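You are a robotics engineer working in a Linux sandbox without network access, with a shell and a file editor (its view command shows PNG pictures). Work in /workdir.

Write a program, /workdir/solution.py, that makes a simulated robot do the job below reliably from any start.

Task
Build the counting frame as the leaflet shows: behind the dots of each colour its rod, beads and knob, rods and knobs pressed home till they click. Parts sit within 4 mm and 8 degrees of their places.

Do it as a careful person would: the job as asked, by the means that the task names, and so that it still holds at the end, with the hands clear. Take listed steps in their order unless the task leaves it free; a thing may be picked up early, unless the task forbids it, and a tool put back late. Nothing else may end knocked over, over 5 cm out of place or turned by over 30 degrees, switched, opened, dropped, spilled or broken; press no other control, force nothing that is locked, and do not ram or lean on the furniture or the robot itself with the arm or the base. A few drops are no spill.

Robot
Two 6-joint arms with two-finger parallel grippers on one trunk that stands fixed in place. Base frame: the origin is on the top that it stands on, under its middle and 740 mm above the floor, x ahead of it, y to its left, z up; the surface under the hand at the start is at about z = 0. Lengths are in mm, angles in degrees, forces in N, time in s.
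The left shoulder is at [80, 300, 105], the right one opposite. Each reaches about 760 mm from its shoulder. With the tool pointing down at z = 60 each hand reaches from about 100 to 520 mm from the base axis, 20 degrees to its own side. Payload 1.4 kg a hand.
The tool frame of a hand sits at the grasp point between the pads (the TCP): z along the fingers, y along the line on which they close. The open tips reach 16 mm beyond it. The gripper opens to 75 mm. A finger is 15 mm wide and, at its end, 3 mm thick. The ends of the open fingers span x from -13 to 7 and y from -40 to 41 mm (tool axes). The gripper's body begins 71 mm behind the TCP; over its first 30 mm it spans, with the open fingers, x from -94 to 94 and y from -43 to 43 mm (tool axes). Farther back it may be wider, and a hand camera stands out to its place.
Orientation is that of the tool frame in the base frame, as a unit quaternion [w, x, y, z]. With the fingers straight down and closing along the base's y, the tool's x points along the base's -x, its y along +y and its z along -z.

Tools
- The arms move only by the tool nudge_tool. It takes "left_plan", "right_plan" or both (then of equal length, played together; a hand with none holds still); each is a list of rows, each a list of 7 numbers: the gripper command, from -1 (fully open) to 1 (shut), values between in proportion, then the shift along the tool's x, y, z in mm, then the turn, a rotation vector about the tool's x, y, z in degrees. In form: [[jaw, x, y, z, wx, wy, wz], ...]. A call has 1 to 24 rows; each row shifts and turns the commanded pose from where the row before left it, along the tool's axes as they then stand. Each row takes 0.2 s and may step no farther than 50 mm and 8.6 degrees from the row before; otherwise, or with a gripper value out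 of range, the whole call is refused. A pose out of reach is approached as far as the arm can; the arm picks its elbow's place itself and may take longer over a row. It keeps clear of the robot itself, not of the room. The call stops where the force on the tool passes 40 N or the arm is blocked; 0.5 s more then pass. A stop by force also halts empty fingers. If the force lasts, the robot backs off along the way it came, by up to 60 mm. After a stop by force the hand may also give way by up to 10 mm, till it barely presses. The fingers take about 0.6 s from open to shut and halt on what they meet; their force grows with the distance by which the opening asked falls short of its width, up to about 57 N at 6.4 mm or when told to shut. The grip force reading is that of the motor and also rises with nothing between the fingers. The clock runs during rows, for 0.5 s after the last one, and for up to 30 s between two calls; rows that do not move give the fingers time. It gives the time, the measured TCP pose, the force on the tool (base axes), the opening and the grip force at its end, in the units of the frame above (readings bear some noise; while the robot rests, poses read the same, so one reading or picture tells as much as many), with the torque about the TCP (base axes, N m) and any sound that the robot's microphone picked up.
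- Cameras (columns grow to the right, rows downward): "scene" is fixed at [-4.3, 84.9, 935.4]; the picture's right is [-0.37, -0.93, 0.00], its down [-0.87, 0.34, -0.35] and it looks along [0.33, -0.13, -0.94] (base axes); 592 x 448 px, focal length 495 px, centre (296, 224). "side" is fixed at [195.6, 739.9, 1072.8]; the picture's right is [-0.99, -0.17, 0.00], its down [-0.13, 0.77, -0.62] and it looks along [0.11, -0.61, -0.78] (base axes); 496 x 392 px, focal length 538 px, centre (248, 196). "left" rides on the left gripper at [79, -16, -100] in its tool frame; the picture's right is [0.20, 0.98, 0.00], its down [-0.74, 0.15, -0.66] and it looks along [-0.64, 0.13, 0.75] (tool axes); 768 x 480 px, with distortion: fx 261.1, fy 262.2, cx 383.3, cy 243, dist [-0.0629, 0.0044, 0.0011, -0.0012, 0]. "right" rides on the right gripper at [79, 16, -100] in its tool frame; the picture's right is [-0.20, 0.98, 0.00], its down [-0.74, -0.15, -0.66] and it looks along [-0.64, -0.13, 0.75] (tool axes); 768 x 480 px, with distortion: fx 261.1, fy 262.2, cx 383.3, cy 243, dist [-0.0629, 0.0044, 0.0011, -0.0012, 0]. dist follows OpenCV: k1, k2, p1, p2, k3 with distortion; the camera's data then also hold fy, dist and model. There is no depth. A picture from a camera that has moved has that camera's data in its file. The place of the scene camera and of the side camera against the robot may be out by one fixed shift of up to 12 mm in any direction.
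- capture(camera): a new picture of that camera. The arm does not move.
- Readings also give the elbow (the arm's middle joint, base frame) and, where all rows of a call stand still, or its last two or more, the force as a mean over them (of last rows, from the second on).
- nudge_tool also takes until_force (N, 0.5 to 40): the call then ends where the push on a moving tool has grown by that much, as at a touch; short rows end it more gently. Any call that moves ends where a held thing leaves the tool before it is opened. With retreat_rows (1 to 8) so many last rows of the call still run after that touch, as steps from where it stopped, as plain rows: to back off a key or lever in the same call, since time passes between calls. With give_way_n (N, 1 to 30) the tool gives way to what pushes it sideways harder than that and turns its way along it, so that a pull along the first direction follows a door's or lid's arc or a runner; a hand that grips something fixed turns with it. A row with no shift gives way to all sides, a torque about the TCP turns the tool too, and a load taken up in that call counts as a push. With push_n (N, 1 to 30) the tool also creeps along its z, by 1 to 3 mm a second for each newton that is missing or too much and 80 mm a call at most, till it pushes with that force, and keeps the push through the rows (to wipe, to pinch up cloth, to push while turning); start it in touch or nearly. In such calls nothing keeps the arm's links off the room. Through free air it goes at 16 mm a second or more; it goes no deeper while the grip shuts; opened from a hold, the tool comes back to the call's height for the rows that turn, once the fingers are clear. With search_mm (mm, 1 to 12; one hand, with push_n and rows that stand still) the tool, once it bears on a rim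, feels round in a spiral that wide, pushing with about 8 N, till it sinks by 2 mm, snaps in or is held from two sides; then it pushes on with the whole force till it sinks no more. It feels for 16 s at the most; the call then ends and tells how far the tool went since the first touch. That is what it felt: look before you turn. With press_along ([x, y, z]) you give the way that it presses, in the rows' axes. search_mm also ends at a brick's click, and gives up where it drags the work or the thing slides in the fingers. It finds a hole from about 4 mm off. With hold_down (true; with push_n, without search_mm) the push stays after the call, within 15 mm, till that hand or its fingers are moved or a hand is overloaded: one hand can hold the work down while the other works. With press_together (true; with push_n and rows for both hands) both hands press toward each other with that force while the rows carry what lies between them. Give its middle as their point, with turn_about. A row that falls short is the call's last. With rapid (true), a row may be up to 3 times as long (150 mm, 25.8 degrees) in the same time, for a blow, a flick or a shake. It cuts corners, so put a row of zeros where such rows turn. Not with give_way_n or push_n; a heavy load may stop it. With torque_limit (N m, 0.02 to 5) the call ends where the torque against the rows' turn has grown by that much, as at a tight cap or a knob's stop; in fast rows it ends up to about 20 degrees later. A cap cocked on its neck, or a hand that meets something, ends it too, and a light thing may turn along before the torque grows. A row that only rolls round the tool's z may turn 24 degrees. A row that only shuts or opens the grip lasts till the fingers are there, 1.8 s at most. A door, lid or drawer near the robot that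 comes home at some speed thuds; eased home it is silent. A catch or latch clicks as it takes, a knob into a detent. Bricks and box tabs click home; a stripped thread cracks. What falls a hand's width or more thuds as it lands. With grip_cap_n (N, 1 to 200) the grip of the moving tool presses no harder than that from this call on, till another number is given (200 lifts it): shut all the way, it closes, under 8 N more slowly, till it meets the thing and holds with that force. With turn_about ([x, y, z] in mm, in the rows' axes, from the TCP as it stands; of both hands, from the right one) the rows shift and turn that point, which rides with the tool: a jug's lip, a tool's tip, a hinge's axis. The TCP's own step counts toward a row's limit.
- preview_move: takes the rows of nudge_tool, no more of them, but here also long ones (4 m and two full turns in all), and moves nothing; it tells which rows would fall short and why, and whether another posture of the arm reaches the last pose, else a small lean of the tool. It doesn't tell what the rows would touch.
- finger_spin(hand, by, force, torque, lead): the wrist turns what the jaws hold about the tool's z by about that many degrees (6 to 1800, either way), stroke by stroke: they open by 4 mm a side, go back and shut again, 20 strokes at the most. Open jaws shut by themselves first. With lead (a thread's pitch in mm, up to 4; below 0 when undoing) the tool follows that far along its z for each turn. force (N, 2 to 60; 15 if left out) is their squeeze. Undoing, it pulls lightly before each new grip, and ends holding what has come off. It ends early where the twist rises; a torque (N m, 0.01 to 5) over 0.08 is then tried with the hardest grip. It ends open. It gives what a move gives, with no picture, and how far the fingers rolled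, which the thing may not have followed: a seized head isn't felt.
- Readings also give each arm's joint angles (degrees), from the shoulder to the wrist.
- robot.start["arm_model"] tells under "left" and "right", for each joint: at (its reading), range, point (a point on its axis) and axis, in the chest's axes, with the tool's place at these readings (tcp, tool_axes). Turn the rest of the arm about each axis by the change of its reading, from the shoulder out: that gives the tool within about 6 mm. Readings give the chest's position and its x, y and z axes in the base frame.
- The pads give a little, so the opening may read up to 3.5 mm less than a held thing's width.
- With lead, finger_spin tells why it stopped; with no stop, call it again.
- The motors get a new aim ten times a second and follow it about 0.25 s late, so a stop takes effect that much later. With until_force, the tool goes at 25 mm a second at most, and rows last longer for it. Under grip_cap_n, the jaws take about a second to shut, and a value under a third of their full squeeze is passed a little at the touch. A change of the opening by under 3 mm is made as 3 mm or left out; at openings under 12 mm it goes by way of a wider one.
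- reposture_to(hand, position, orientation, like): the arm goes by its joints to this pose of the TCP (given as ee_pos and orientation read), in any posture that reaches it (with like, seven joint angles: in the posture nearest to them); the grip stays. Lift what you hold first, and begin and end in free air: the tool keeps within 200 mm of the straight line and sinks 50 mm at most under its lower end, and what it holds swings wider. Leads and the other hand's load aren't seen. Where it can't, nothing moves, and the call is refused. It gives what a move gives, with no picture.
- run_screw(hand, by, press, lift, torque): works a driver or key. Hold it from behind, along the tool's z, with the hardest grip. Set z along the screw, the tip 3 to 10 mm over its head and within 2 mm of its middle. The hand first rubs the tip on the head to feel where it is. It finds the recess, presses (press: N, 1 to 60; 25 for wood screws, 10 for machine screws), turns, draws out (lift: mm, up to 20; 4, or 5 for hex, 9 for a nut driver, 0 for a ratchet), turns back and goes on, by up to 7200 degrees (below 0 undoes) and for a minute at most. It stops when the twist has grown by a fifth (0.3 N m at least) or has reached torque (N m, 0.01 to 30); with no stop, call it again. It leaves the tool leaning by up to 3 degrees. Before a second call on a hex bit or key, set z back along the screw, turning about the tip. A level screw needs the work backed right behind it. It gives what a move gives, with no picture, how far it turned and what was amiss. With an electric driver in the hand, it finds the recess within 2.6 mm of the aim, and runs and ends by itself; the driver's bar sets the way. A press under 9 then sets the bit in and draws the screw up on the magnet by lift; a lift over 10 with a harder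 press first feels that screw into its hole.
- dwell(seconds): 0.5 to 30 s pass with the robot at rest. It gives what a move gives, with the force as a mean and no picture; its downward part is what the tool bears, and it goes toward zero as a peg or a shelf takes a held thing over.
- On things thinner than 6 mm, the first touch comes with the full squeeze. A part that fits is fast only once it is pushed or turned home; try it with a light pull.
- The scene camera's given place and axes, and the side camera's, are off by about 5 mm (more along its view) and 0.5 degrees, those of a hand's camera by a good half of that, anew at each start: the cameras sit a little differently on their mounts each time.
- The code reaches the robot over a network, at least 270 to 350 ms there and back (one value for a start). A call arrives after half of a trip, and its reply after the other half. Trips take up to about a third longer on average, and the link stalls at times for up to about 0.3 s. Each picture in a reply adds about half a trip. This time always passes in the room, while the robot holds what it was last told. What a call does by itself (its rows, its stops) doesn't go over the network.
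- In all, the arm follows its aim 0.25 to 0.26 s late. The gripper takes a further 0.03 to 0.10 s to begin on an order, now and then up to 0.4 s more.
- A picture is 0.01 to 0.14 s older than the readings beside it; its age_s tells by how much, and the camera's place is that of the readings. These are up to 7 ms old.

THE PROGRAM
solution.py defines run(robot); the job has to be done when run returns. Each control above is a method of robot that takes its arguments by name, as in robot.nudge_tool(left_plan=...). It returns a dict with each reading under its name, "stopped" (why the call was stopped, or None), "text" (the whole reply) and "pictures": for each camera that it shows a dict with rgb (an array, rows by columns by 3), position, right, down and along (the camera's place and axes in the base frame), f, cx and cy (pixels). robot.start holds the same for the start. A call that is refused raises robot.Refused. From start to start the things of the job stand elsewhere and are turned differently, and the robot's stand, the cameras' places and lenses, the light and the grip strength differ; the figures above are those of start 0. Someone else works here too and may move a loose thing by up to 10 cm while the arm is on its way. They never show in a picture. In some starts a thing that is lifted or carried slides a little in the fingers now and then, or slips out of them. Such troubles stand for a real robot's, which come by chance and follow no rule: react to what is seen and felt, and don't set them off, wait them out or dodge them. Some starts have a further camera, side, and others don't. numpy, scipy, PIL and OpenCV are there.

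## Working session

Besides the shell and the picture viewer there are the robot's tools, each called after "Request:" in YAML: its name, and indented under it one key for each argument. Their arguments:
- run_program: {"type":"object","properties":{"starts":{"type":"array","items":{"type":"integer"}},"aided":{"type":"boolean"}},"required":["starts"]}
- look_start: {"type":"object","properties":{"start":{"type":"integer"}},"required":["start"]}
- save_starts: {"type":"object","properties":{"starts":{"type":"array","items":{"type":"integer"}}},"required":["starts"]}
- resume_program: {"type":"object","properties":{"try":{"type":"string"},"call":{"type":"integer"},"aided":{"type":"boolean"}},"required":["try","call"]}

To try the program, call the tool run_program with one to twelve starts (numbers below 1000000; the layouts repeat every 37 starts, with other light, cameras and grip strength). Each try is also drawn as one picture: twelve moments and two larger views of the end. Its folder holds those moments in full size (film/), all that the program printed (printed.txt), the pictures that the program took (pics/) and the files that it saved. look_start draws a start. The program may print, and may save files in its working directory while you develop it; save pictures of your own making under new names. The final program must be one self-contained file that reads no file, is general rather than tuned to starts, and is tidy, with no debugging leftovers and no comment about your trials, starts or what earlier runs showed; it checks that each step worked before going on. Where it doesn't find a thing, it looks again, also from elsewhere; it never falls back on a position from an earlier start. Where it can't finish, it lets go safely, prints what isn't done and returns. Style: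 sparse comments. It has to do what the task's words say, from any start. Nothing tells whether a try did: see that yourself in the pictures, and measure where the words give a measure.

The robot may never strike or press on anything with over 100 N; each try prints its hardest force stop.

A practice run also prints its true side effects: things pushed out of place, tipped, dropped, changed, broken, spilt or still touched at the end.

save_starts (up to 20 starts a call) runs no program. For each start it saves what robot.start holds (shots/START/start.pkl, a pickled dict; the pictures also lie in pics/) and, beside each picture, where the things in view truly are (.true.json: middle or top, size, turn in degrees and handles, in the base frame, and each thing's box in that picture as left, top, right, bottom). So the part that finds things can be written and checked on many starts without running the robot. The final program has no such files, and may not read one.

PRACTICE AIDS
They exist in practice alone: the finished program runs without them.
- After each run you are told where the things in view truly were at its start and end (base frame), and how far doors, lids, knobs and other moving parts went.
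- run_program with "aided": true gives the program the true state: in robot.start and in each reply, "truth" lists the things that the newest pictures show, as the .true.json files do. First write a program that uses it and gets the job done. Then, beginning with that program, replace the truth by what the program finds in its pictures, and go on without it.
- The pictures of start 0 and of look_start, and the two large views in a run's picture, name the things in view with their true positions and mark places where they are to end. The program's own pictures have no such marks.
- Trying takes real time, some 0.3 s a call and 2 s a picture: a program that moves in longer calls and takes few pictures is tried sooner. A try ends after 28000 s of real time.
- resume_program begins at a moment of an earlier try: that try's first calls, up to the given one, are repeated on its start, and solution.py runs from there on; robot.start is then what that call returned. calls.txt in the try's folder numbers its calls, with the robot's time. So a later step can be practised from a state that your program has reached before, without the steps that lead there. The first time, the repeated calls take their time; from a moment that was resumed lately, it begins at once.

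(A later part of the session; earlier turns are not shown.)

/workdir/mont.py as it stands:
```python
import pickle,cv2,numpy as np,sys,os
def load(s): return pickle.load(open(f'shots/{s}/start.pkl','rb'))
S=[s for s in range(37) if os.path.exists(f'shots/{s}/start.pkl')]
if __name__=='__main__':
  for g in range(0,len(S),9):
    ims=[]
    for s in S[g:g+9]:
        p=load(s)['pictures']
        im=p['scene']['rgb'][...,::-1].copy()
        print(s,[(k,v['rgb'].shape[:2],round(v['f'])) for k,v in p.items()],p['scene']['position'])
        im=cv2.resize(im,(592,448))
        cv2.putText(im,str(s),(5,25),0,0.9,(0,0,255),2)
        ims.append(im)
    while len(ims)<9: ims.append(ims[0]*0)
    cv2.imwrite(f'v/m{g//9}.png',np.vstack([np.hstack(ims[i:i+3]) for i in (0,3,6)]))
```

View /workdir/v/a.png

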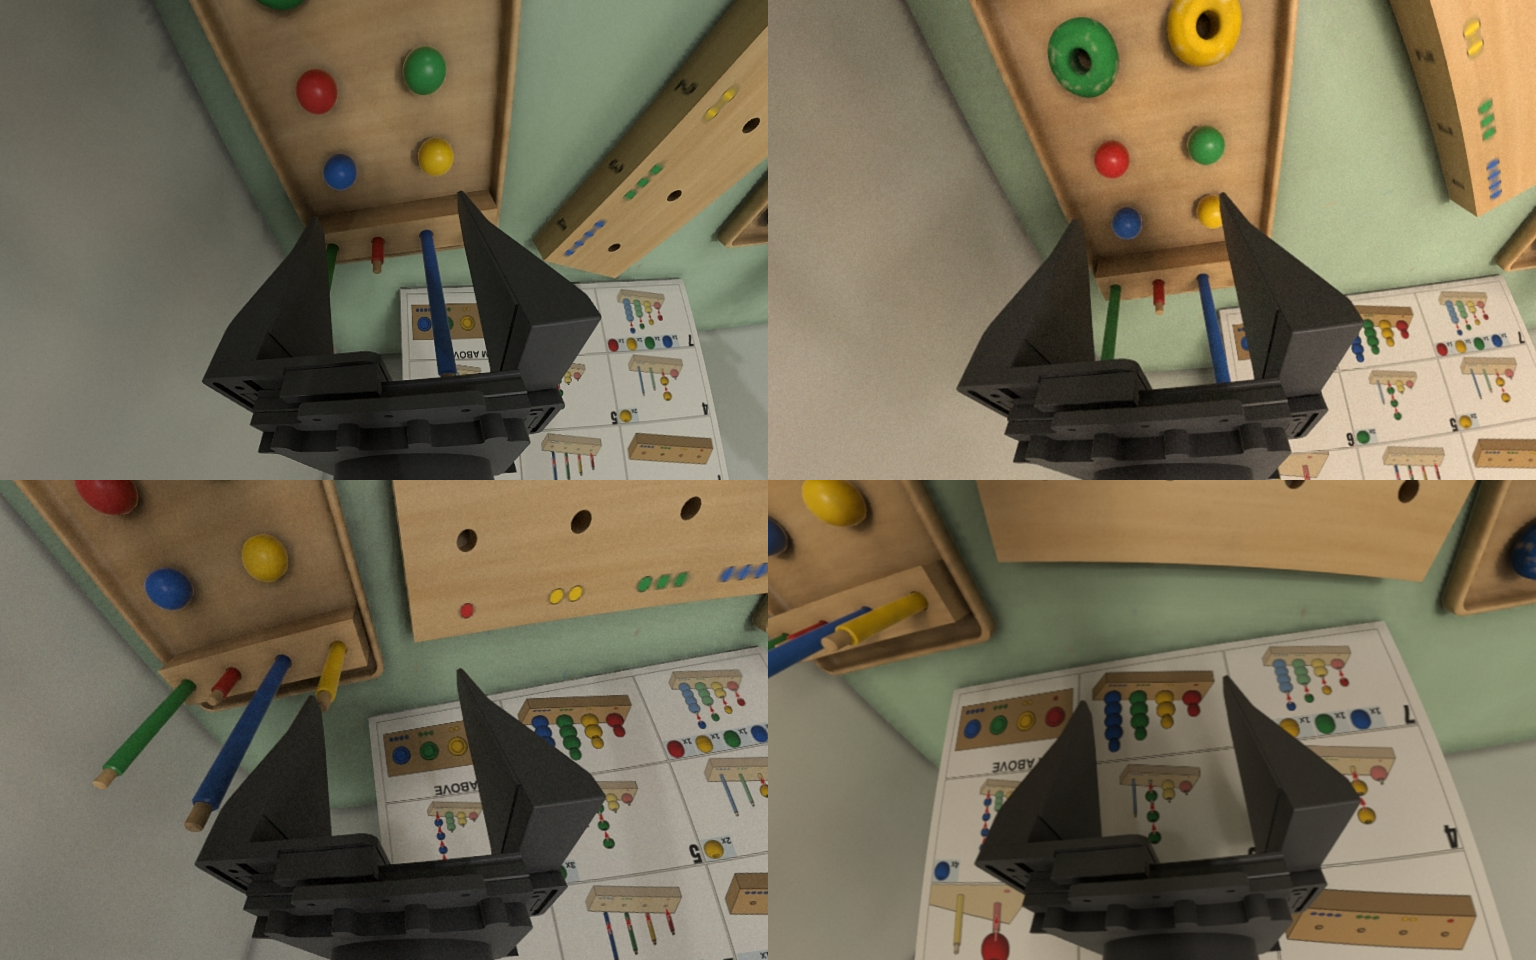

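View /workdir/v/b.png

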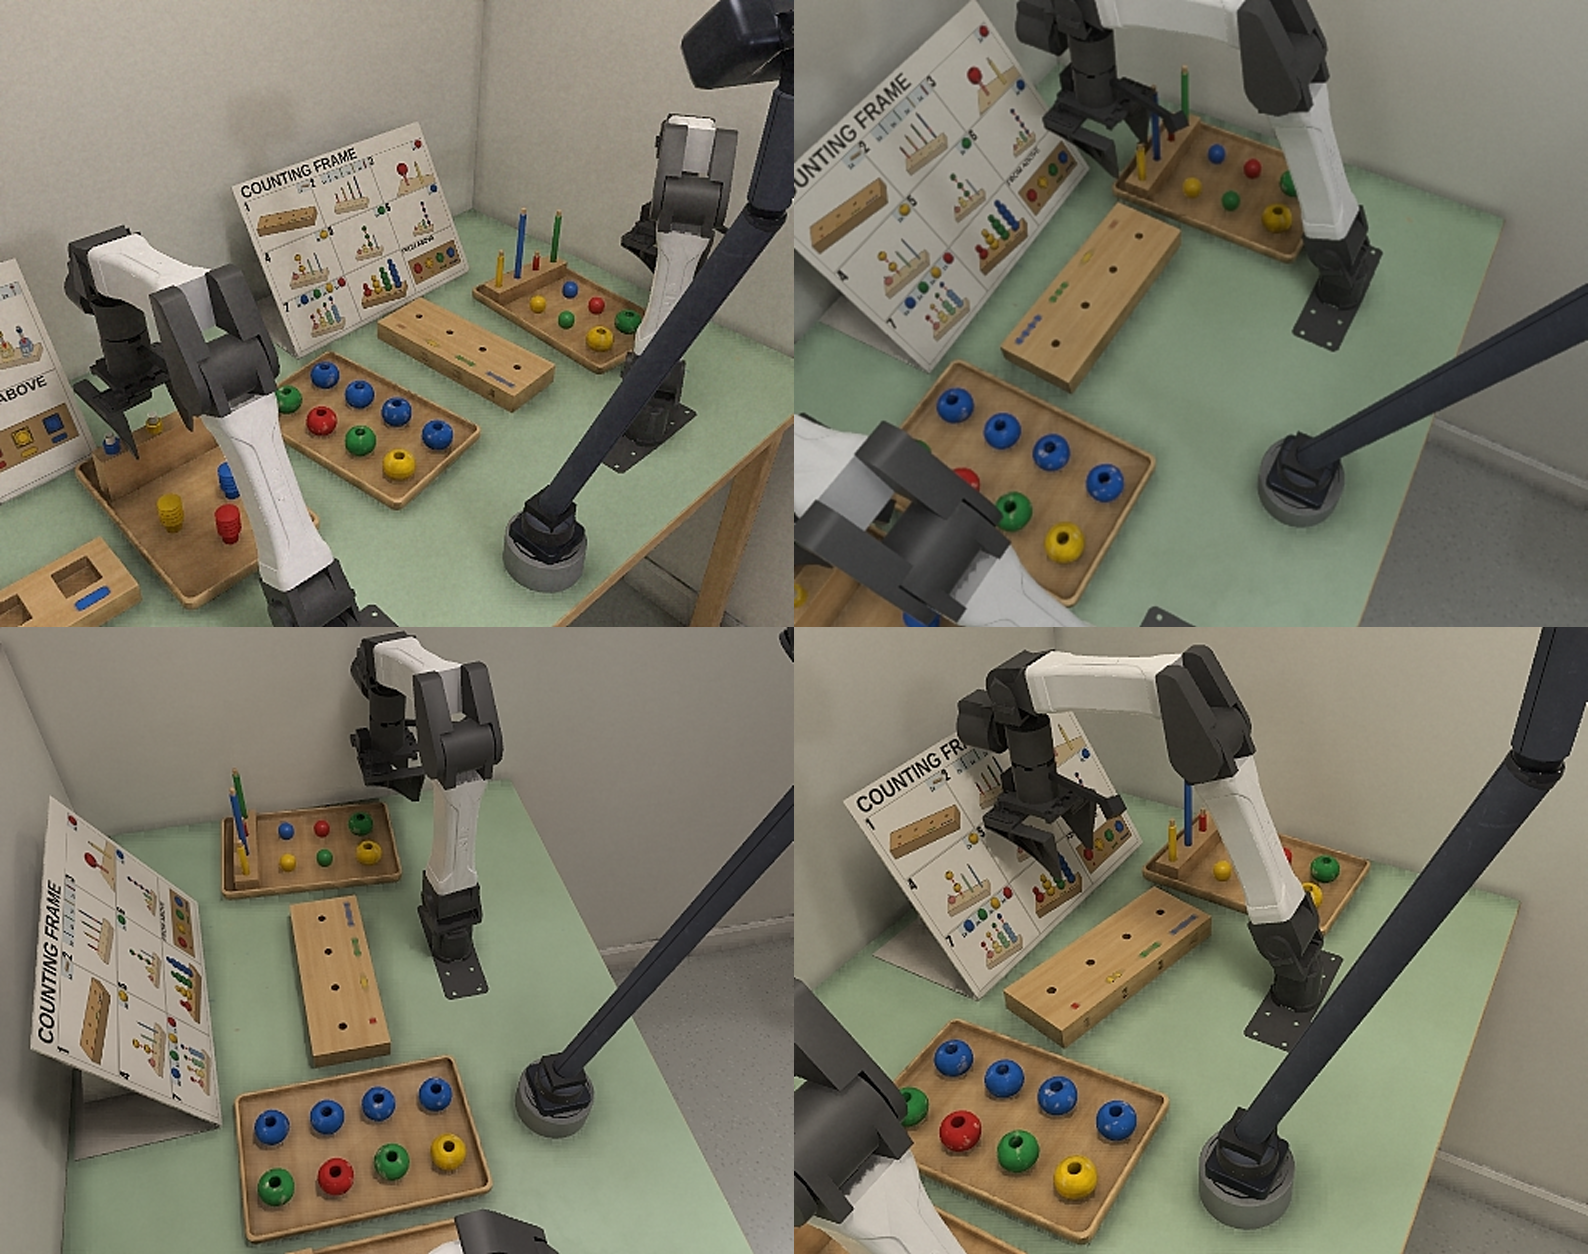

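```bash
cd /workdir; cat > kin0.py <<'E'
import numpy as np
from mont import *
from scipy.spatial.transform import Rotation as Rot
np.set_printoptions(precision=2,suppress=True,linewidth=150)
def fk(m,q,chest):
    T=np.eye(4)
    for i in range(7):
        a=np.array(m['axis'][i]); 
        if not a.any(): continue
        a=a/np.linalg.norm(a); p=np.array(m['point'][i])
        R=Rot.from_rotvec(a*np.radians(q[i]-m['at'][i])).as_matrix()
        E=np.eye(4);E[:3,:3]=R;E[:3,3]=p-R@p
        T=T@E
    M=np.eye(4);M[:3,:3]=np.array(m['tool_axes']).T;M[:3,3]=m['tcp']
    T=T@M;T[:3,3]+=chest
    return T
for s in (0,4,6,18,21):
  st=load(s)
  for h in ('left','right'):
    m=st['arm_model'][h]
    T=fk(m,[0,0,0,90,90,90,0],st['chest position'])
    print(s,h,m['at'],T[:3,3],T[:3,:3].ravel())
    R=Rot.from_quat(np.roll(st[h+'_orientation'],-1)).as_matrix();p=st['pictures'][h]
    print('   cam',R.T@(p['position']-st[h+'_ee_pos']),R.T@p['right'],R.T@p['down'],p['f'],p['fy'],p['cx'],p['cy'],p['dist'])
print(load(4)['arm_model']['right'])
E
python3 kin0.py
```

```text
0 left [0.5, 24.89, 0.0, 74.65, 81.01, 89.53, 0.56] [280.95 299.94 188.72] [-1.  0. -0.  0.  1. -0.  0.  0. -1.]
   cam [  77.35  -16.06 -101.21] [0.2  0.98 0.  ] [-0.74  0.15 -0.66] 261.1 262.2 383.3 243.0 [-0.06  0.    0.   -0.    0.  ]
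0 right [0.46, 25.05, 0.0, 73.76, 82.9, 89.53, 0.49] [ 280.98 -300.01  188.73] [-1.  0.  0.  0.  1.  0. -0.  0. -1.]
   cam [ 80.03  16.31 -99.62] [-0.2   0.98  0.  ] [-0.74 -0.15 -0.66] 261.1 262.2 383.3 243.0 [-0.06  0.    0.   -0.    0.  ]
4 left [0.54, 24.85, 0.0, 75.09, 80.38, 89.6, 0.46] [280.93 299.89 188.86] [-1.  0.  0.  0.  1. -0. -0. -0. -1.]
   cam [  77.88  -15.57 -101.27] [ 0.2   0.98 -0.  ] [-0.74  0.15 -0.66] 261.1 262.2 383.3 243.0 [-0.06  0.    0.   -0.    0.  ]
4 right [-58.72, 1.75, 0.0, 103.04, 74.66, 90.05, -58.63] [ 281.   -300.15  188.81] [-1.  0.  0.  0.  1. -0. -0. -0. -1.]
   cam [ 79.73  15.24 -99.65] [-0.2   0.98  0.  ] [-0.74 -0.15 -0.66] 261.1 262.2 383.3 243.0 [-0.06  0.    0.   -0.    0.  ]
6 left [0.46, 24.75, 0.0, 75.31, 80.42, 89.56, 0.5] [280.99 299.97 188.67] [-1.  0. -0.  0.  1. -0.  0. -0. -1.]
   cam [  77.91  -17.11 -101.18] [0.2  0.98 0.  ] [-0.74  0.16 -0.66] 261.1 262.2 383.3 243.0 [-0.06  0.    0.   -0.    0.  ]
6 right [-74.35, -2.13, 0.0, 106.86, 75.09, 90.49, -74.19] [ 281.01 -300.03  188.73] [-1. -0. -0. -0.  1. -0. -0. -0. -1.]
   cam [ 79.07  17.39 -99.53] [-0.2   0.98  0.  ] [-0.74 -0.15 -0.66] 261.1 262.2 383.3 243.0 [-0.06  0.    0.   -0.    0.  ]
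18 left [0.49, 24.9, 0.0, 71.81, 83.14, 89.68, 0.66] [280.99 300.03 188.7 ] [-1.  0. -0.  0.  1.  0.  0.  0. -1.]
   cam [  79.96  -16.09 -101.06] [ 0.2   0.98 -0.  ] [-0.74  0.15 -0.66] 261.1 262.2 383.3 243.0 [-0.06  0.    0.   -0.    0.  ]
18 right [11.78, 23.85, 0.0, 74.04, 81.79, 90.11, 11.7] [ 280.98 -299.99  188.69] [-1. -0.  0. -0.  1.  0. -0.  0. -1.]
   cam [ 76.97  15.85 -99.46] [-0.2   0.98  0.  ] [-0.74 -0.15 -0.66] 261.1 262.2 383.3 243.0 [-0.06  0.    0.   -0.    0.  ]
21 left [0.44, 24.87, 0.0, 74.87, 80.72, 89.6, 0.56] [281.08 299.98 188.51] [-1. -0. -0. -0.  1. -0.  0. -0. -1.]
   cam [  79.45  -17.25 -101.07] [0.2  0.98 0.  ] [-0.74  0.15 -0.66] 261.1 262.2 383.3 243.0 [-0.06  0.    0.   -0.    0.  ]
21 right [-78.45, 1.45, 0.0, 103.76, 74.95, 90.28, -78.07] [ 281.09 -300.02  188.51] [-1. -0.  0. -0.  1. -0. -0. -0. -1.]
   cam [ 77.74  17.58 -99.5 ] [-0.2   0.98 -0.  ] [-0.74 -0.15 -0.66] 261.1 262.2 383.3 243.0 [-0.06  0.    0.   -0.    0.  ]
{'at': [-58.72, 1.75, 0.0, 103.04, 74.66, 90.05, -58.63], 'range': [[-148.0, 173.0], [-88.0, 118.0], [0.0, 0.0], [2.0, 175.0], [-88.0, 88.0], [2.0, 178.0], [-118.0, 118.0]], 'point': [[60.0, -300.0, -40.9], [70.4, -317.1, 0.0], [70.4, -317.1, 0.0], [74.6, -324.0, 263.9], [205.5, -539.5, 259.4], [226.4, -573.9, 185.8], [206.0, -540.4, 150.1]], 'axis': [[0.0, 0.0, 1.0], [0.8547, 0.5192, 0.0], [0.0, 0.0, 0.0], [0.8547, 0.5192, 0.0], [0.8547, 0.5192, 0.0], [-0.5192, 0.8546, -0.0097], [0.0042, -0.0087, -1.0]], 'slides': [False, False, False, False, False, False, False], 'tcp': [162.6, -541.5, 18.9], 'tool_axes': [[-1.0, 0.0017, -0.0042], [0.0017, 1.0, -0.0087], [0.0042, -0.0087, -1.0]]}
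```

```bash
cd /workdir; cat > solution.py <<'E'
import numpy as np, time
def show(tag,r):
    print(tag,r['time_s'],r.get('right_ee_pos'),r.get('right_orientation'),r.get('right_force'),r.get('right_grip_width'),r['stopped'],list(r['pictures']))
def run(robot):
    print([m for m in dir(robot) if not m.startswith('_')])
    t=time.time()
    r=robot.nudge_tool(left_plan=[[-1,0,0,-25,0,0,0]]*2,right_plan=[[-1,10,0,-25,0,0,0]]*2)
    print(time.time()-t); print(r['text']); print(list(r))
    for i in range(3):
        t=time.time()
        r=robot.nudge_tool(right_plan=[[-1,0,0,0,0,0,0]]*2); show('zero',r); print(time.time()-t)
    print(r['text'])
    r=robot.dwell(seconds=0.5); show('dwell',r); print(r['text'])
    for i in range(6):
        r=robot.nudge_tool(right_plan=[[-1,0,1,0,0,0,0]]); show('y+1',r)
    for i in range(6):
        r=robot.nudge_tool(right_plan=[[-1,0,-1,0,0,0,0]]); show('y-1',r)
    for i in range(5):
        r=robot.nudge_tool(right_plan=[[-1,0,0,2,0,0,0]]); show('z+2',r)
    for i in range(5):
        r=robot.nudge_tool(right_plan=[[-1,0,0,-2,0,0,0]]); show('z-2',r)
    t=time.time()
    r=robot.capture(camera='scene'); print(time.time()-t,r['text'],list(r))
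    r=robot.preview_move(right_plan=[[-1,0,0,-100,0,0,0]]); print(r['text'],list(r))
    t=time.time()
    r=robot.reposture_to(hand='right',position=[300,-200,170],orientation=[0,0,1,0]); print(time.time()-t,r['text'],list(r['pictures']))
    import inspect
    try: print(inspect.signature(robot.nudge_tool), robot.nudge_tool.__doc__)
    except Exception as e: print(e)
E
```

```text
(no output)
```

Request:
run_program:
  starts: [0]

```text
start 0: the program ran to its end; ended at 31 s after 30 calls; force stops 0; side effects: none; picture: runs/003_start0/film.png
truly, at the start (base frame, mm): counting frame base middle [341.0, -7.0, 18.0], turned -156.0 degrees; red dough bead middle [396.0, 277.0, 22.0], turned 92.0 degrees; yellow dough bead middle [270.0, -212.0, 22.0], turned 137.0 degrees; yellow dough bead middle [249.0, 270.0, 22.0], turned -80.0 degrees; green dough bead middle [323.0, 271.0, 22.0], turned -174.0 degrees; green dough bead middle [471.0, 277.0, 22.0], turned -33.0 degrees; green dough bead middle [274.0, -290.0, 22.0], turned 106.0 degrees; blue dough bead middle [248.0, 187.0, 22.0], turned -127.0 degrees; blue dough bead middle [326.0, 188.0, 22.0], turned 14.0 degrees; blue dough bead middle [470.0, 196.0, 22.0], turned 155.0 degrees; blue dough bead middle [397.0, 194.0, 22.0], turned -64.0 degrees; red rod middle [483.0, -276.0, 43.0], turned -90.0 degrees; red knob middle [346.0, -292.0, 20.0], turned -90.0 degrees; yellow rod middle [483.0, -180.0, 60.0], turned -90.0 degrees; yellow knob middle [413.0, -212.0, 20.0], turned -90.0 degrees; green rod middle [483.0, -324.0, 77.0], turned -90.0 degrees
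truly, at the end (base frame, mm): counting frame base middle [341.0, -7.0, 18.0], turned -156.0 degrees; red dough bead middle [396.0, 277.0, 22.0], turned 92.0 degrees; yellow dough bead middle [270.0, -212.0, 22.0], turned 137.0 degrees; yellow dough bead middle [249.0, 270.0, 22.0], turned -80.0 degrees; green dough bead middle [323.0, 271.0, 22.0], turned -174.0 degrees; green dough bead middle [471.0, 277.0, 22.0], turned -33.0 degrees; green dough bead middle [274.0, -290.0, 22.0], turned 106.0 degrees; blue dough bead middle [248.0, 187.0, 22.0], turned -127.0 degrees; blue dough bead middle [326.0, 188.0, 22.0], turned 14.0 degrees; blue dough bead middle [470.0, 196.0, 22.0], turned 155.0 degrees; blue dough bead middle [397.0, 194.0, 22.0], turned -64.0 degrees; red rod middle [483.0, -276.0, 43.0], turned -90.0 degrees; red knob middle [346.0, -292.0, 20.0], turned -90.0 degrees; yellow rod middle [483.0, -180.0, 60.0], turned -90.0 degrees; yellow knob middle [413.0, -212.0, 20.0], turned -90.0 degrees; green rod middle [483.0, -324.0, 77.0], turned -90.0 degrees
 -0.001, 1.0, 0.004] [-1.1, 0.3, -2.1] 75.0 None []
y-1 14.3 [382.8, -291.5, 147.4] [-0.021, 0.0, 1.0, 0.004] [0.6, -0.3, -1.5] 75.0 None []
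y-1 15.3 [382.7, -291.8, 147.5] [-0.021, 0.001, 1.0, 0.003] [0.5, 0.6, -0.8] 75.0 None []
y-1 16.3 [382.7, -292.1, 147.6] [-0.021, 0.001, 1.0, 0.003] [0.2, -0.5, -1.2] 75.0 None []
y-1 17.4 [382.7, -292.7, 147.6] [-0.021, 0.001, 1.0, 0.003] [2.0, 0.0, -1.0] 75.0 None []
y-1 18.4 [382.8, -293.4, 147.8] [-0.021, 0.001, 1.0, 0.004] [0.2, 0.9, -2.0] 75.0 None []
z+2 19.4 [382.9, -294.0, 147.7] [-0.02, 0.002, 1.0, 0.004] [1.5, 0.1, 0.3] 75.0 None []
z+2 20.4 [382.8, -293.9, 147.0] [-0.02, 0.001, 1.0, 0.004] [4.8, 0.9, 3.5] 75.0 None []
z+2 21.4 [382.3, -294.2, 144.7] [-0.021, 0.001, 1.0, 0.004] [4.1, 0.1, 2.0] 75.0 None []
z+2 22.4 [381.9, -294.0, 143.1] [-0.021, 0.001, 1.0, 0.004] [5.3, 0.3, 1.8] 75.0 None []
z+2 23.4 [381.9, -294.0, 140.8] [-0.022, 0.001, 1.0, 0.004] [5.3, 0.5, 2.1] 75.0 None []
z-2 24.5 [381.8, -294.0, 140.8] [-0.022, 0.001, 1.0, 0.004] [3.7, 0.6, 0.2] 75.0 None []
z-2 25.5 [381.6, -294.1, 141.0] [-0.023, 0.001, 1.0, 0.004] [-0.8, -0.2, -1.5] 75.0 None []
z-2 26.5 [381.7, -294.5, 142.7] [-0.022, 0.001, 1.0, 0.004] [-0.5, 0.0, -2.5] 75.0 None []
z-2 27.5 [382.4, -294.5, 145.8] [-0.019, 0.001, 1.0, 0.004] [-1.5, 0.7, -2.1] 75.0 None []
z-2 28.5 [382.1, -294.3, 148.7] [-0.019, 0.001, 1.0, 0.004] [-2.5, 0.1, -3.2] 75.0 None []
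0.5638277530670166 taken ['stopped', 'text', 'taken', 'pictures']
right hand would fall short: row 1 (row 1: joint 4 at its end (1 is at the shoulder); short by 99.0 mm and 0.0 degrees; no clear posture reaches the last pose from here; it does with the tool turned by [21.0, -21.0, -1.0] degrees about the base axes) ['stopped', 'text', 'right hand would fall short', 'pictures']
0.6156878471374512 time_s: 30.6
left_ee_pos: [396.8, 295.3, 153.3]
left_orientation: [0.001, -0.001, 1.0, -0.004]
left_force: [-1.7, 1.0, -0.8]
left_moment: [0.0, -0.06, 0.03]
left_grip_width: 75.0
left_grasp_force: 0.0
left_joint angles: [0.5, 25.3, 0.0, 67.0, 87.6, 89.5, 0.5]
left_elbow: [193.1, 299.1, 344.1]
right_ee_pos: [305.3, -200.2, 169.7]
right_orientation: [0.004, -0.002, 1.0, 0.004]
right_force: [4.8, 0.4, 2.8]
right_moment: [0.05, -0.06, 0.03]
right_grip_width: 75.0
right_grasp_force: 0.1
right_joint angles: [18.9, 7.7, 0.0, 86.1, 85.7, 89.7, 18.7]
right_elbow: [112.1, -281.8, 367.0]
chest position: [-0.0, -0.0, 105.0]
chest axes: [[1.0, 0.0, 0.0], [0.0, 1.0, 0.0], [0.0, 0.0, 1.0]] []
(**given) None
```

```bash
cd /workdir; ls runs/003_start0 runs/003_start0/*/; head -c 4200 runs/003_start0/printed.txt; head -8 runs/003_start0/calls.txt
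```

```text
runs/003_start0:
calls.txt
film
film.png
pics
printed.txt
solution.py

runs/003_start0/film/:
00_0s.png
01_6s.png
02_6s.png
03_11s.png
04_16s.png
05_16s.png
06_21s.png
07_21s.png
08_26s.png
09_29s.png
10_29s.png
11_31s.png

runs/003_start0/pics/:
000_left.json
000_left.png
000_right.json
000_right.png
000_scene.json
000_scene.png
000_side.json
000_side.png
033_scene.json
033_scene.png
['Refused', 'start']
0.5607500076293945
time_s: 1.1
left_ee_pos: [395.6, 295.2, 153.1]
left_orientation: [0.0, 0.0, 1.0, -0.004]
left_force: [-6.3, -0.1, -3.5]
left_moment: [0.0, -0.02, 0.05]
left_grip_width: 75.0
left_grasp_force: 0.1
left_joint angles: [0.5, 25.2, 0.0, 67.3, 87.6, 89.5, 0.6]
left_elbow: [191.9, 298.9, 343.8]
left hand out of reach, approached as far as the arm can: row 2 (row 2: joint 4 at its end (1 is at the shoulder); short by 22.0 mm and 0.0 degrees)
right_ee_pos: [381.9, -295.1, 145.4]
right_orientation: [-0.025, 0.0, 1.0, 0.004]
right_force: [-0.1, -0.5, -2.4]
right_moment: [-0.02, -0.07, 0.01]
right_grip_width: 75.0
right_grasp_force: 0.0
right_joint angles: [0.5, 24.2, 0.0, 71.1, 87.5, 89.5, 0.5]
right_elbow: [188.2, -298.9, 345.8]
right hand out of reach, approached as far as the arm can: row 2 (row 2: joint 4 at its end (1 is at the shoulder); short by 27.0 mm and 0.0 degrees)
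left joints allow a turn about the tool's z of: [120.0, -120.0]
right joints allow a turn about the tool's z of: [120.0, -120.0]
chest position: [-0.0, -0.0, 105.0]
chest axes: [[1.0, 0.0, 0.0], [0.0, 1.0, 0.0], [0.0, 0.0, 1.0]]
['stopped', 'text', 'time_s', 'left_ee_pos', 'left_orientation', 'left_force', 'left_moment', 'left_grip_width', 'left_grasp_force', 'left_joint angles', 'left_elbow', 'left hand out of reach, approached as far as the arm can', 'right_ee_pos', 'right_orientation', 'right_force', 'right_moment', 'right_grip_width', 'right_grasp_force', 'right_joint angles', 'right_elbow', 'right hand out of reach, approached as far as the arm can', "left joints allow a turn about the tool's z of", "right joints allow a turn about the tool's z of", 'chest position', 'chest axes', 'pictures']
zero 2.3 [382.0, -295.1, 145.5] [-0.024, 0.0, 1.0, 0.004] [0.4, -0.5, -2.0] 75.0 None []
0.602008581161499
zero 3.5 [382.0, -295.1, 145.6] [-0.024, 0.0, 1.0, 0.004] [0.1, 0.4, -1.8] 75.0 None []
0.5437653064727783
zero 4.8 [382.1, -295.1, 145.7] [-0.024, 0.0, 1.0, 0.004] [-0.5, -0.7, -2.5] 75.0 None []
0.5381906032562256
time_s: 4.8
left_ee_pos: [395.8, 295.2, 153.2]
left_orientation: [0.0, 0.0, 1.0, -0.004]
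left_force: [-5.2, -0.4, -3.3]
left_mean force: [-6.3, -0.21, -2.9]
left_moment: [-0.02, -0.06, 0.0]
left_grip_width: 75.0
left_grasp_force: 0.0
left_joint angles: [0.5, 25.2, 0.0, 67.2, 87.5, 89.5, 0.5]
left_elbow: [191.9, 298.9, 343.8]
right_ee_pos: [382.1, -295.1, 145.7]
right_orientation: [-0.024, 0.0, 1.0, 0.004]
right_force: [-0.5, -0.7, -2.5]
right_mean force: [0.07, 0.04, -1.88]
right_moment: [0.01, -0.04, -0.01]
right_grip_width: 75.0
right_grasp_force: 0.0
right_joint angles: [0.5, 24.1, 0.0, 71.0, 87.5, 89.5, 0.5]
right_elbow: [188.2, -298.9, 345.8]
right joints allow a turn about the tool's z of: [120.0, -120.0]
chest position: [-0.0, -0.0, 105.0]
chest axes: [[1.0, 0.0, 0.0], [0.0, 1.0, 0.0], [0.0, 0.0, 1.0]]
dwell 6.1 [382.1, -295.1, 145.8] [-0.024, 0.0, 1.0, 0.004] [0.4, 0.5, -1.4] 75.0 None []
time_s: 6.1
left_ee_pos: [395.8, 295.2, 153.2]
left_orientation: [0.0, 0.0, 1.0, -0.004]
left_force: [-5.7, -0.1, -2.7]
left_mean force: [-6.04, 0.1, -3.09]
left_moment: [-0.01, -0.05, 0.02]
left_grip_width: 75.0
left_grasp_force: 0.1
left_joint angles: [0.5, 25.2, 0.0, 67.2, 87.6, 89.5, 0.5]
left_elbow: [191.9, 298.9, 343.8]
right_ee_pos: [382.1, -295.1, 145.8]
right_orientation: [-0.024, 0.0, 1.0, 0.004]
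right_force: [0.4, 0.5, -1.4]
right_mean force: [0.18, -0.09, -1.89]
right_moment: [0.03, -0.03, 0.01]
right_grip_width: 75.0
right_grasp_force: 0.0
right_joint angles: [0.5, 24.1, 0.0, 71.0, 87.5, 89.5, 0.5]
right_elbow: [188.2, -298.9, 345.8]
chest position: [-0.0, -0.0, 105.0]
chest axes: [[1.0, 0.0, 0.0], [0.0, 1.0, 0.0], [0.0, 0.0, 1.0]]
y+1 7.1 [382.4, -294.6, 146.8] [-0.023, -0.001, 1.0, 0.004] [-0.6, 0.0, -3.3] 75.0 None []
y+1 8.1 [382.4, -294.2, 147.1] [-0.022, -0.001, 1.0, 0.004] [1.2, -0.1, -1.7] 75.0 None []
y+1 9.2 [382.4, -293.6, 147.0] [-0.022, -0.001, 1.0, 0.004] [0.2, -0.4, -0.2] 75.0 None []
y+1 10.2 [382.5, -292.9, 147.2] [-0.022, -0.001, 1.0, 0.004] [1.3, 0.0, -1.8] 75.0 None []
y+1 11.2 [382.5, -292.1, 147.1] [-0.022, -0.001, 1.0, 0.004] [0.4, -0.8, -0.5] 75.0 None []
y+1 12.2 [382.7, -291.0, 1471 1.1 s nudge_tool
2 2.3 s nudge_tool
3 3.5 s nudge_tool
4 4.8 s nudge_tool
5 6.1 s dwell
6 7.1 s nudge_tool
7 8.1 s nudge_tool
8 9.2 s nudge_tool
```

```bash
cd /workdir; cat > kin.py <<'E'
import numpy as np
from scipy.spatial.transform import Rotation as Rot
np.set_printoptions(precision=2,suppress=True,linewidth=170)
def pose(p,R):
    T=np.eye(4);T[:3,:3]=R;T[:3,3]=p;return T
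def rv(v): return Rot.from_rotvec(v,degrees=True).as_matrix()
def torv(R): return Rot.from_matrix(R).as_rotvec(degrees=True)
def read(r,h): return pose(r[h+'_ee_pos'],Rot.from_quat(np.roll(r[h+'_orientation'],-1)).as_matrix())
def joints(r,h): return np.delete(np.array(r[h+'_joint angles'],float),2)
class Kin:
    def __init__(s,st,h):
        m=st['arm_model'][h]; k=[0,1,3,4,5,6]
        s.at=np.array(m['at'])[k]; s.ax=np.array(m['axis'])[k]; s.ax/=np.linalg.norm(s.ax,axis=1)[:,None]
        s.pt=np.array(m['point'])[k]+st['chest position']; s.rng=np.array(m['range'])[k]
        s.M=pose(np.array(m['tcp'])+st['chest position'],Rot.from_matrix(np.array(m['tool_axes']).T).as_matrix())
    def fk(s,q,full=False):
        T=np.eye(4);P=[];A=[]
        for i in range(6):
            P.append(T[:3,:3]@s.pt[i]+T[:3,3]);A.append(T[:3,:3]@s.ax[i])
            R=rv(s.ax[i]*(q[i]-s.at[i])); T=T@pose(s.pt[i]-R@s.pt[i],R)
        T=T@s.M
        return (T,np.array(P),np.array(A)) if full else T
    def ik(s,G,q):
        q=np.array(q,float)
        for it in range(60):
            T,P,A=s.fk(q,True)
            e=np.r_[G[:3,3]-T[:3,3],np.radians(torv(G[:3,:3]@T[:3,:3].T))*200]
            if np.linalg.norm(e)<0.01: break
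            J=np.vstack([np.cross(A,T[:3,3]-P).T,A.T*200])
            d=np.degrees(np.linalg.solve(J.T@J+25*np.eye(6),J.T@e))
            q+=d*min(1,15/np.abs(d).max())
        return q,bool(np.linalg.norm(e)<0.5 and (q>s.rng[:,0]+1).all() and (q<s.rng[:,1]-1).all())
E
cat > explib.py <<'E'
import pickle,cv2
class Ex:
    def __init__(s,robot):
        s.robot=robot; s.r=robot.start; s.log=[]
        st=robot.start
        s.K={h:Kin(st,h) for h in('left','right')}
        s.C={h:read(st,h) for h in s.K}; s.jaw={h:-1 for h in s.K}
    def rows(s,h,Ts,**kw):
        for i in range(0,len(Ts),24):
            rows=[]
            for T in Ts[i:i+24]:
                D=np.linalg.inv(s.C[h])@T; s.C[h]=T
                rows.append([s.jaw[h]]+[float(x) for x in np.r_[D[:3,3],torv(D[:3,:3])]])
            s.r=s.robot.nudge_tool(**{h+'_plan':rows},**kw)
            ex=[l for l in s.r['text'].split('\n') if not l.startswith(('left_','right_','chest','time_s','left joints','right joints'))]
            if ex or s.r['stopped']: print('!',s.r['stopped'],ex)
        return s.r
    def goq(s,h,q):
        K=s.K[h]; q0,_=K.ik(s.C[h],joints(s.r,h)); q=np.array(q,float)
        n=1
        while True:
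            Ts=[K.fk(q0+(q-q0)*t) for t in np.linspace(0,1,n+1)]
            Ds=[np.linalg.inv(a)@b for a,b in zip(Ts,Ts[1:])]
            if max(max(np.linalg.norm(D[:3,3])/40,np.linalg.norm(torv(D[:3,:3]))/8) for D in Ds)<1: break
            n+=1
        return s.rows(h,Ts[1:]+Ts[-1:])
    def go(s,h,T):
        q,ok=s.K[h].ik(T,joints(s.r,h))
        if not ok: print('no ik',q); return False
        s.goq(h,q); return True
    def lin(s,h,T,step=30,**kw):
        C=s.C[h]; d=T[:3,3]-C[:3,3]; w=torv(C[:3,:3].T@T[:3,:3])
        n=int(max(np.linalg.norm(d)/step,np.linalg.norm(w)/8))+1
        return s.rows(h,[pose(C[:3,3]+d*t,C[:3,:3]@rv(w*t)) for t in np.linspace(0,1,n+1)[1:]],**kw)
    def snap(s,cam,tag=''):
        p=s.robot.capture(camera=cam); pic=dict(p['pictures'][cam])
        pic['png']=cv2.imencode('.png',pic.pop('rgb')[...,::-1])[1].tobytes()
        s.log.append(dict(cam=cam,tag=tag,pic=pic,r={k:v for k,v in s.r.items() if k!='pictures'},C=dict(s.C),truth=p.get('truth')))
        return p['pictures'][cam]
    def save(s): pickle.dump(s.log,open('log.pkl','wb'))
    def show(s,h,tag=''):
        T=read(s.r,h);C=s.C[h]
        print(tag,T[:3,3],'err',T[:3,3]-C[:3,3],torv(T[:3,:3]@C[:3,:3].T),'F',s.r[h+'_force'],s.r[h+'_grip_width'],s.r[h+'_grasp_force'])
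def tool(yaw,tilt=0,roll=0):
    return rv([0,0,yaw])@rv([0,-tilt,0])@np.diag([-1.,1,-1])@rv([0,0,roll])
E
cat > e.py <<'E'
def run(robot):
    x=Ex(robot); h='right'
    cam=robot.start['pictures']['scene']['position']
    x.goq(h,[0,10,60,80,90,0]); x.show(h)
    x.goq('left',[-30,-10,75,80,90,0]); x.show('left')
    p=np.array([330,-20,520.]); v=cam-p; v/=np.linalg.norm(v)
    z=np.array([1,1,0.]); z-=v*(z@v); z/=np.linalg.norm(z); w=np.cross(v,z)
    for tag,R in (('y',np.c_[w*-1,-v*1,z]),('-x',np.c_[-v,w*-1,z]),('-y',np.c_[w,v,z])):
        R[:,1]=np.cross(R[:,2],R[:,0])
        for sh in (0,90):
            x.jaw[h]=-1 if sh else 1
            if x.go(h,pose(p+z*sh,R)):
                x.show(h,tag); x.snap('scene',tag); x.snap('side',tag); x.snap('right',tag)
    for j in (-1,-.5,0,.5,1):
        x.jaw[h]=j; x.rows(h,[x.C[h]]*4); x.show(h); x.snap('right','jaw')
    x.save()
E
cat kin.py explib.py e.py > solution.py
```

```text
(no output)
```

Request:
run_program:
  starts: [0]

```text
start 0: the program ran to its end; ended at 32 s after 28 calls; force stops 0; side effects: none; picture: runs/004_start0/film.png
truly, at the start (base frame, mm): counting frame base middle [341.0, -7.0, 18.0], turned -156.0 degrees; red dough bead middle [396.0, 277.0, 22.0], turned 92.0 degrees; yellow dough bead middle [270.0, -212.0, 22.0], turned 137.0 degrees; yellow dough bead middle [249.0, 270.0, 22.0], turned -80.0 degrees; green dough bead middle [323.0, 271.0, 22.0], turned -174.0 degrees; green dough bead middle [471.0, 277.0, 22.0], turned -33.0 degrees; green dough bead middle [274.0, -290.0, 22.0], turned 106.0 degrees; blue dough bead middle [248.0, 187.0, 22.0], turned -127.0 degrees; blue dough bead middle [326.0, 188.0, 22.0], turned 14.0 degrees;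 blue dough bead middle [470.0, 196.0, 22.0], turned 155.0 degrees; blue dough bead middle [397.0, 194.0, 22.0], turned -64.0 degrees; red rod middle [483.0, -276.0, 43.0], turned -90.0 degrees; red knob middle [346.0, -292.0, 20.0], turned -90.0 degrees; yellow rod middle [483.0, -180.0, 60.0], turned -90.0 degrees; yellow knob middle [413.0, -212.0, 20.0], turned -90.0 degrees; green rod middle [483.0, -324.0, 77.0], turned -90.0 degrees
truly, at the end (base frame, mm): counting frame base middle [341.0, -7.0, 18.0], turned -156.0 degrees; red dough bead middle [396.0, 277.0, 22.0], turned 92.0 degrees; yellow dough bead middle [270.0, -212.0, 22.0], turned 137.0 degrees; yellow dough bead middle [249.0, 270.0, 22.0], turned -80.0 degrees; green dough bead middle [323.0, 271.0, 22.0], turned -174.0 degrees; green dough bead middle [471.0, 277.0, 22.0], turned -33.0 degrees; green dough bead middle [274.0, -290.0, 22.0], turned 106.0 degrees; blue dough bead middle [248.0, 187.0, 22.0], turned -127.0 degrees; blue dough bead middle [326.0, 188.0, 22.0], turned 14.0 degrees; blue dough bead middle [470.0, 196.0, 22.0], turned 155.0 degrees; blue dough bead middle [397.0, 194.0, 22.0], turned -64.0 degrees; red rod middle [483.0, -276.0, 43.0], turned -90.0 degrees; red knob middle [346.0, -292.0, 20.0], turned -90.0 degrees; yellow rod middle [483.0, -180.0, 60.0], turned -90.0 degrees; yellow knob middle [413.0, -212.0, 20.0], turned -90.0 degrees; green rod middle [483.0, -324.0, 77.0], turned -90.0 degrees
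 [ 418.5 -298.4  269.1] err [ 0.92  1.6  -5.99] [0.19 1.41 0.17] F [-0.9, 0.1, -4.0] 75.0 0.1
 [297.3 435.3 298.4] err [ 1.19 -0.94 -2.42] [-0.18  0.74  0.04] F [2.0, -0.5, -1.9] 75.0 0.0
no ik [  48.11  -21.87  105.72   -7.79   82.73 -126.28]
no ik [  50.17   -2.28   85.45   -7.06   84.72 -126.78]
-x [333.8 -19.6 516.8] err [ 3.8   0.4  -3.19] [-0.21  0.73 -0.46] F [2.1, 1.1, 4.2] 0.0 39.8
-x [377.8  49.9 543.1] err [-1.56 -2.21  1.58] [ 0.68 -0.11  0.14] F [-2.8, -4.4, -7.2] 74.8 0.1
-y [332.2 -18.2 518.8] err [ 2.2  1.8 -1.2] [-0.41  0.06 -0.4 ] F [1.5, 1.3, 3.7] 0.0 43.9
-y [377.7  50.4 541.8] err [-1.66 -1.71  0.29] [ 0.39 -0.12  0.2 ] F [-2.7, -2.9, -5.8] 75.0 0.0
 [377.6  50.5 542.1] err [-1.76 -1.61  0.59] [ 0.39 -0.12  0.2 ] F [-3.3, -3.9, -5.5] 75.0 0.0
 [377.5  50.3 543.2] err [-1.86 -1.81  1.69] [ 0.31 -0.2  -0.12] F [-1.1, -2.4, -4.4] 55.9 0.1
 [377.9  50.7 543.4] err [-1.46 -1.41  1.89] [ 0.32 -0.2   0.08] F [-2.9, -1.8, -5.8] 37.9 0.1
 [377.9  50.6 543.5] err [-1.46 -1.51  1.99] [ 0.32 -0.2   0.08] F [-1.6, -2.0, -3.8] 19.1 0.1
 [378.   50.4 543.5] err [-1.36 -1.71  1.99] [ 0.32 -0.2   0.08] F [-2.5, -2.0, -3.1] 0.0 43.9
```

```bash
cd /workdir; cat > ana.py <<'E'
import pickle,cv2,glob,numpy as np
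from kin import *
def getlog(run):
    L=pickle.load(open(glob.glob(f'runs/{run:03d}_*/log.pkl')[0],'rb'))
    for e in L: e['pic']['bgr']=cv2.imdecode(np.frombuffer(e['pic']['png'],np.uint8),1); e['pic']['rgb']=e['pic']['bgr'][...,::-1]
    return L
def campose(p): 
    return pose(p['position'],Rot.from_matrix(np.c_[p['right'],p['down'],p['along']]).as_matrix())
def proj(p,T,X):
    X=(np.asarray(X,float).reshape(-1,3)-T[:3,3])@T[:3,:3]
    x,y=X[:,0]/X[:,2],X[:,1]/X[:,2]
    if 'dist' in p:
        k1,k2,p1,p2,k3=p['dist']; r2=x*x+y*y; g=1+k1*r2+k2*r2*r2
        x,y=x*g+2*p1*x*y+p2*(r2+2*x*x),y*g+p1*(r2+2*y*y)+2*p2*x*y
    return np.c_[p['f']*x+p['cx'],p.get('fy',p['f'])*y+p['cy']]
def grid(ims,n):
    ims=list(ims)
    while len(ims)%n: ims.append(ims[0]*0)
    return np.vstack([np.hstack(ims[i:i+n]) for i in range(0,len(ims),n)])
E
python3 - <<'E'
from ana import *
L=getlog(4)
ims=[]
for e,ax in ((L[3],1),(L[9],0),(L[0],1),(L[6],0)):
    p=e['pic'];T=read(e['r'],'right')
    a=np.arange(-160,160,.5);z=np.arange(-280,40,.5)
    A,Z=np.meshgrid(a,z);X=np.zeros(A.shape+(3,));X[...,ax]=A;X[...,2]=Z
    if ax==1:X[...,0]=-25
    uv=proj(p,campose(p),X.reshape(-1,3)@T[:3,:3].T+T[:3,3]).reshape(A.shape+(2,)).astype(np.float32)
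    im=cv2.remap(p['bgr'],uv[...,0],uv[...,1],cv2.INTER_CUBIC)
    im=(255*(im/255.)**.55).astype(np.uint8)
    for k in range(-150,160,50):
        cv2.line(im,((k+160)*2,0),((k+160)*2,640),(0,0,255) if k==0 else (255,160,0),1);cv2.putText(im,str(k),((k+160)*2,630),0,.4,(0,0,255))
    for k in range(-250,40,50):
        cv2.line(im,(0,(k+280)*2),(640,(k+280)*2),(0,0,255) if k==0 else (255,160,0),1);cv2.putText(im,str(k),(0,(k+280)*2),0,.4,(0,0,255))
    ims.append(im)
cv2.imwrite('v/a.png',grid(ims,2))
E
```

```text
(no output)
```

View /workdir/v/a.png

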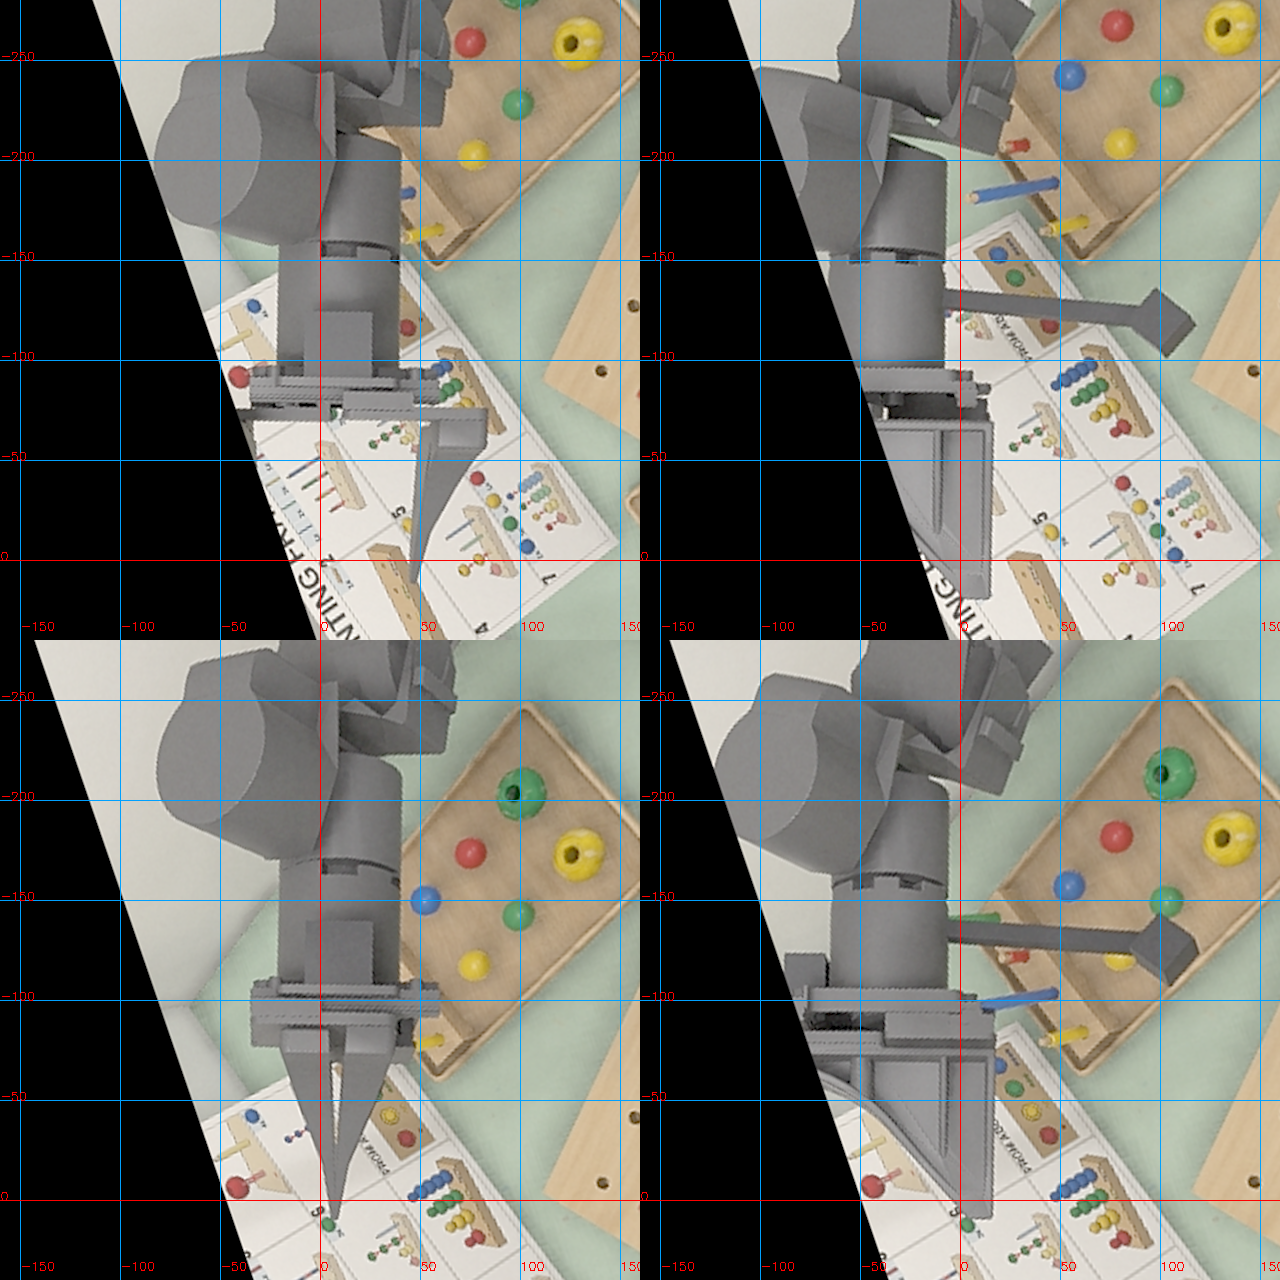

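```bash
cd /workdir; cat > e.py <<'E'
def run(robot):
    x=Ex(robot); rng=np.random.default_rng(1)
    B=np.array([t['centre'] for t in robot.start['truth'] if 'base' in t['name']][0],float)
    x.goq('right',[0,10,60,80,90,0]); x.goq('left',[0,10,60,80,90,0])
    for h,sy in (('right',-300),('left',300)):
        n=0
        x.goq(h,[40,10,60,80,90,0])
        while n<(24 if h=='right' else 10):
            p=B+[rng.uniform(-110,70),rng.uniform(-70,70),rng.uniform(70,200)]
            az=np.degrees(np.arctan2(p[1]-sy,p[0]-60))
            T=pose(p,tool(az+rng.uniform(-50,50),rng.uniform(0,35),0))
            q,ok=x.K[h].ik(T,joints(x.r,h))
            if not ok: continue
            x.goq(h,q); x.snap(h,'a'); n+=1
            if n%4==0:
                for d in ([0,0,-8],[8,0,0],[0,8,0]):
                    T2=T.copy();T2[:3,3]+=d
                    if x.K[h].ik(T2,q)[1]:
                        x.lin(h,T2); x.rows(h,[T]*2); x.snap(h,'b')
        x.goq(h,[40,10,60,80,90,0])
        x.goq(h,[0,0,70,80,90,0])
    x.save()
E
cat kin.py explib.py e.py > solution.py
```

```text
(no output)
```

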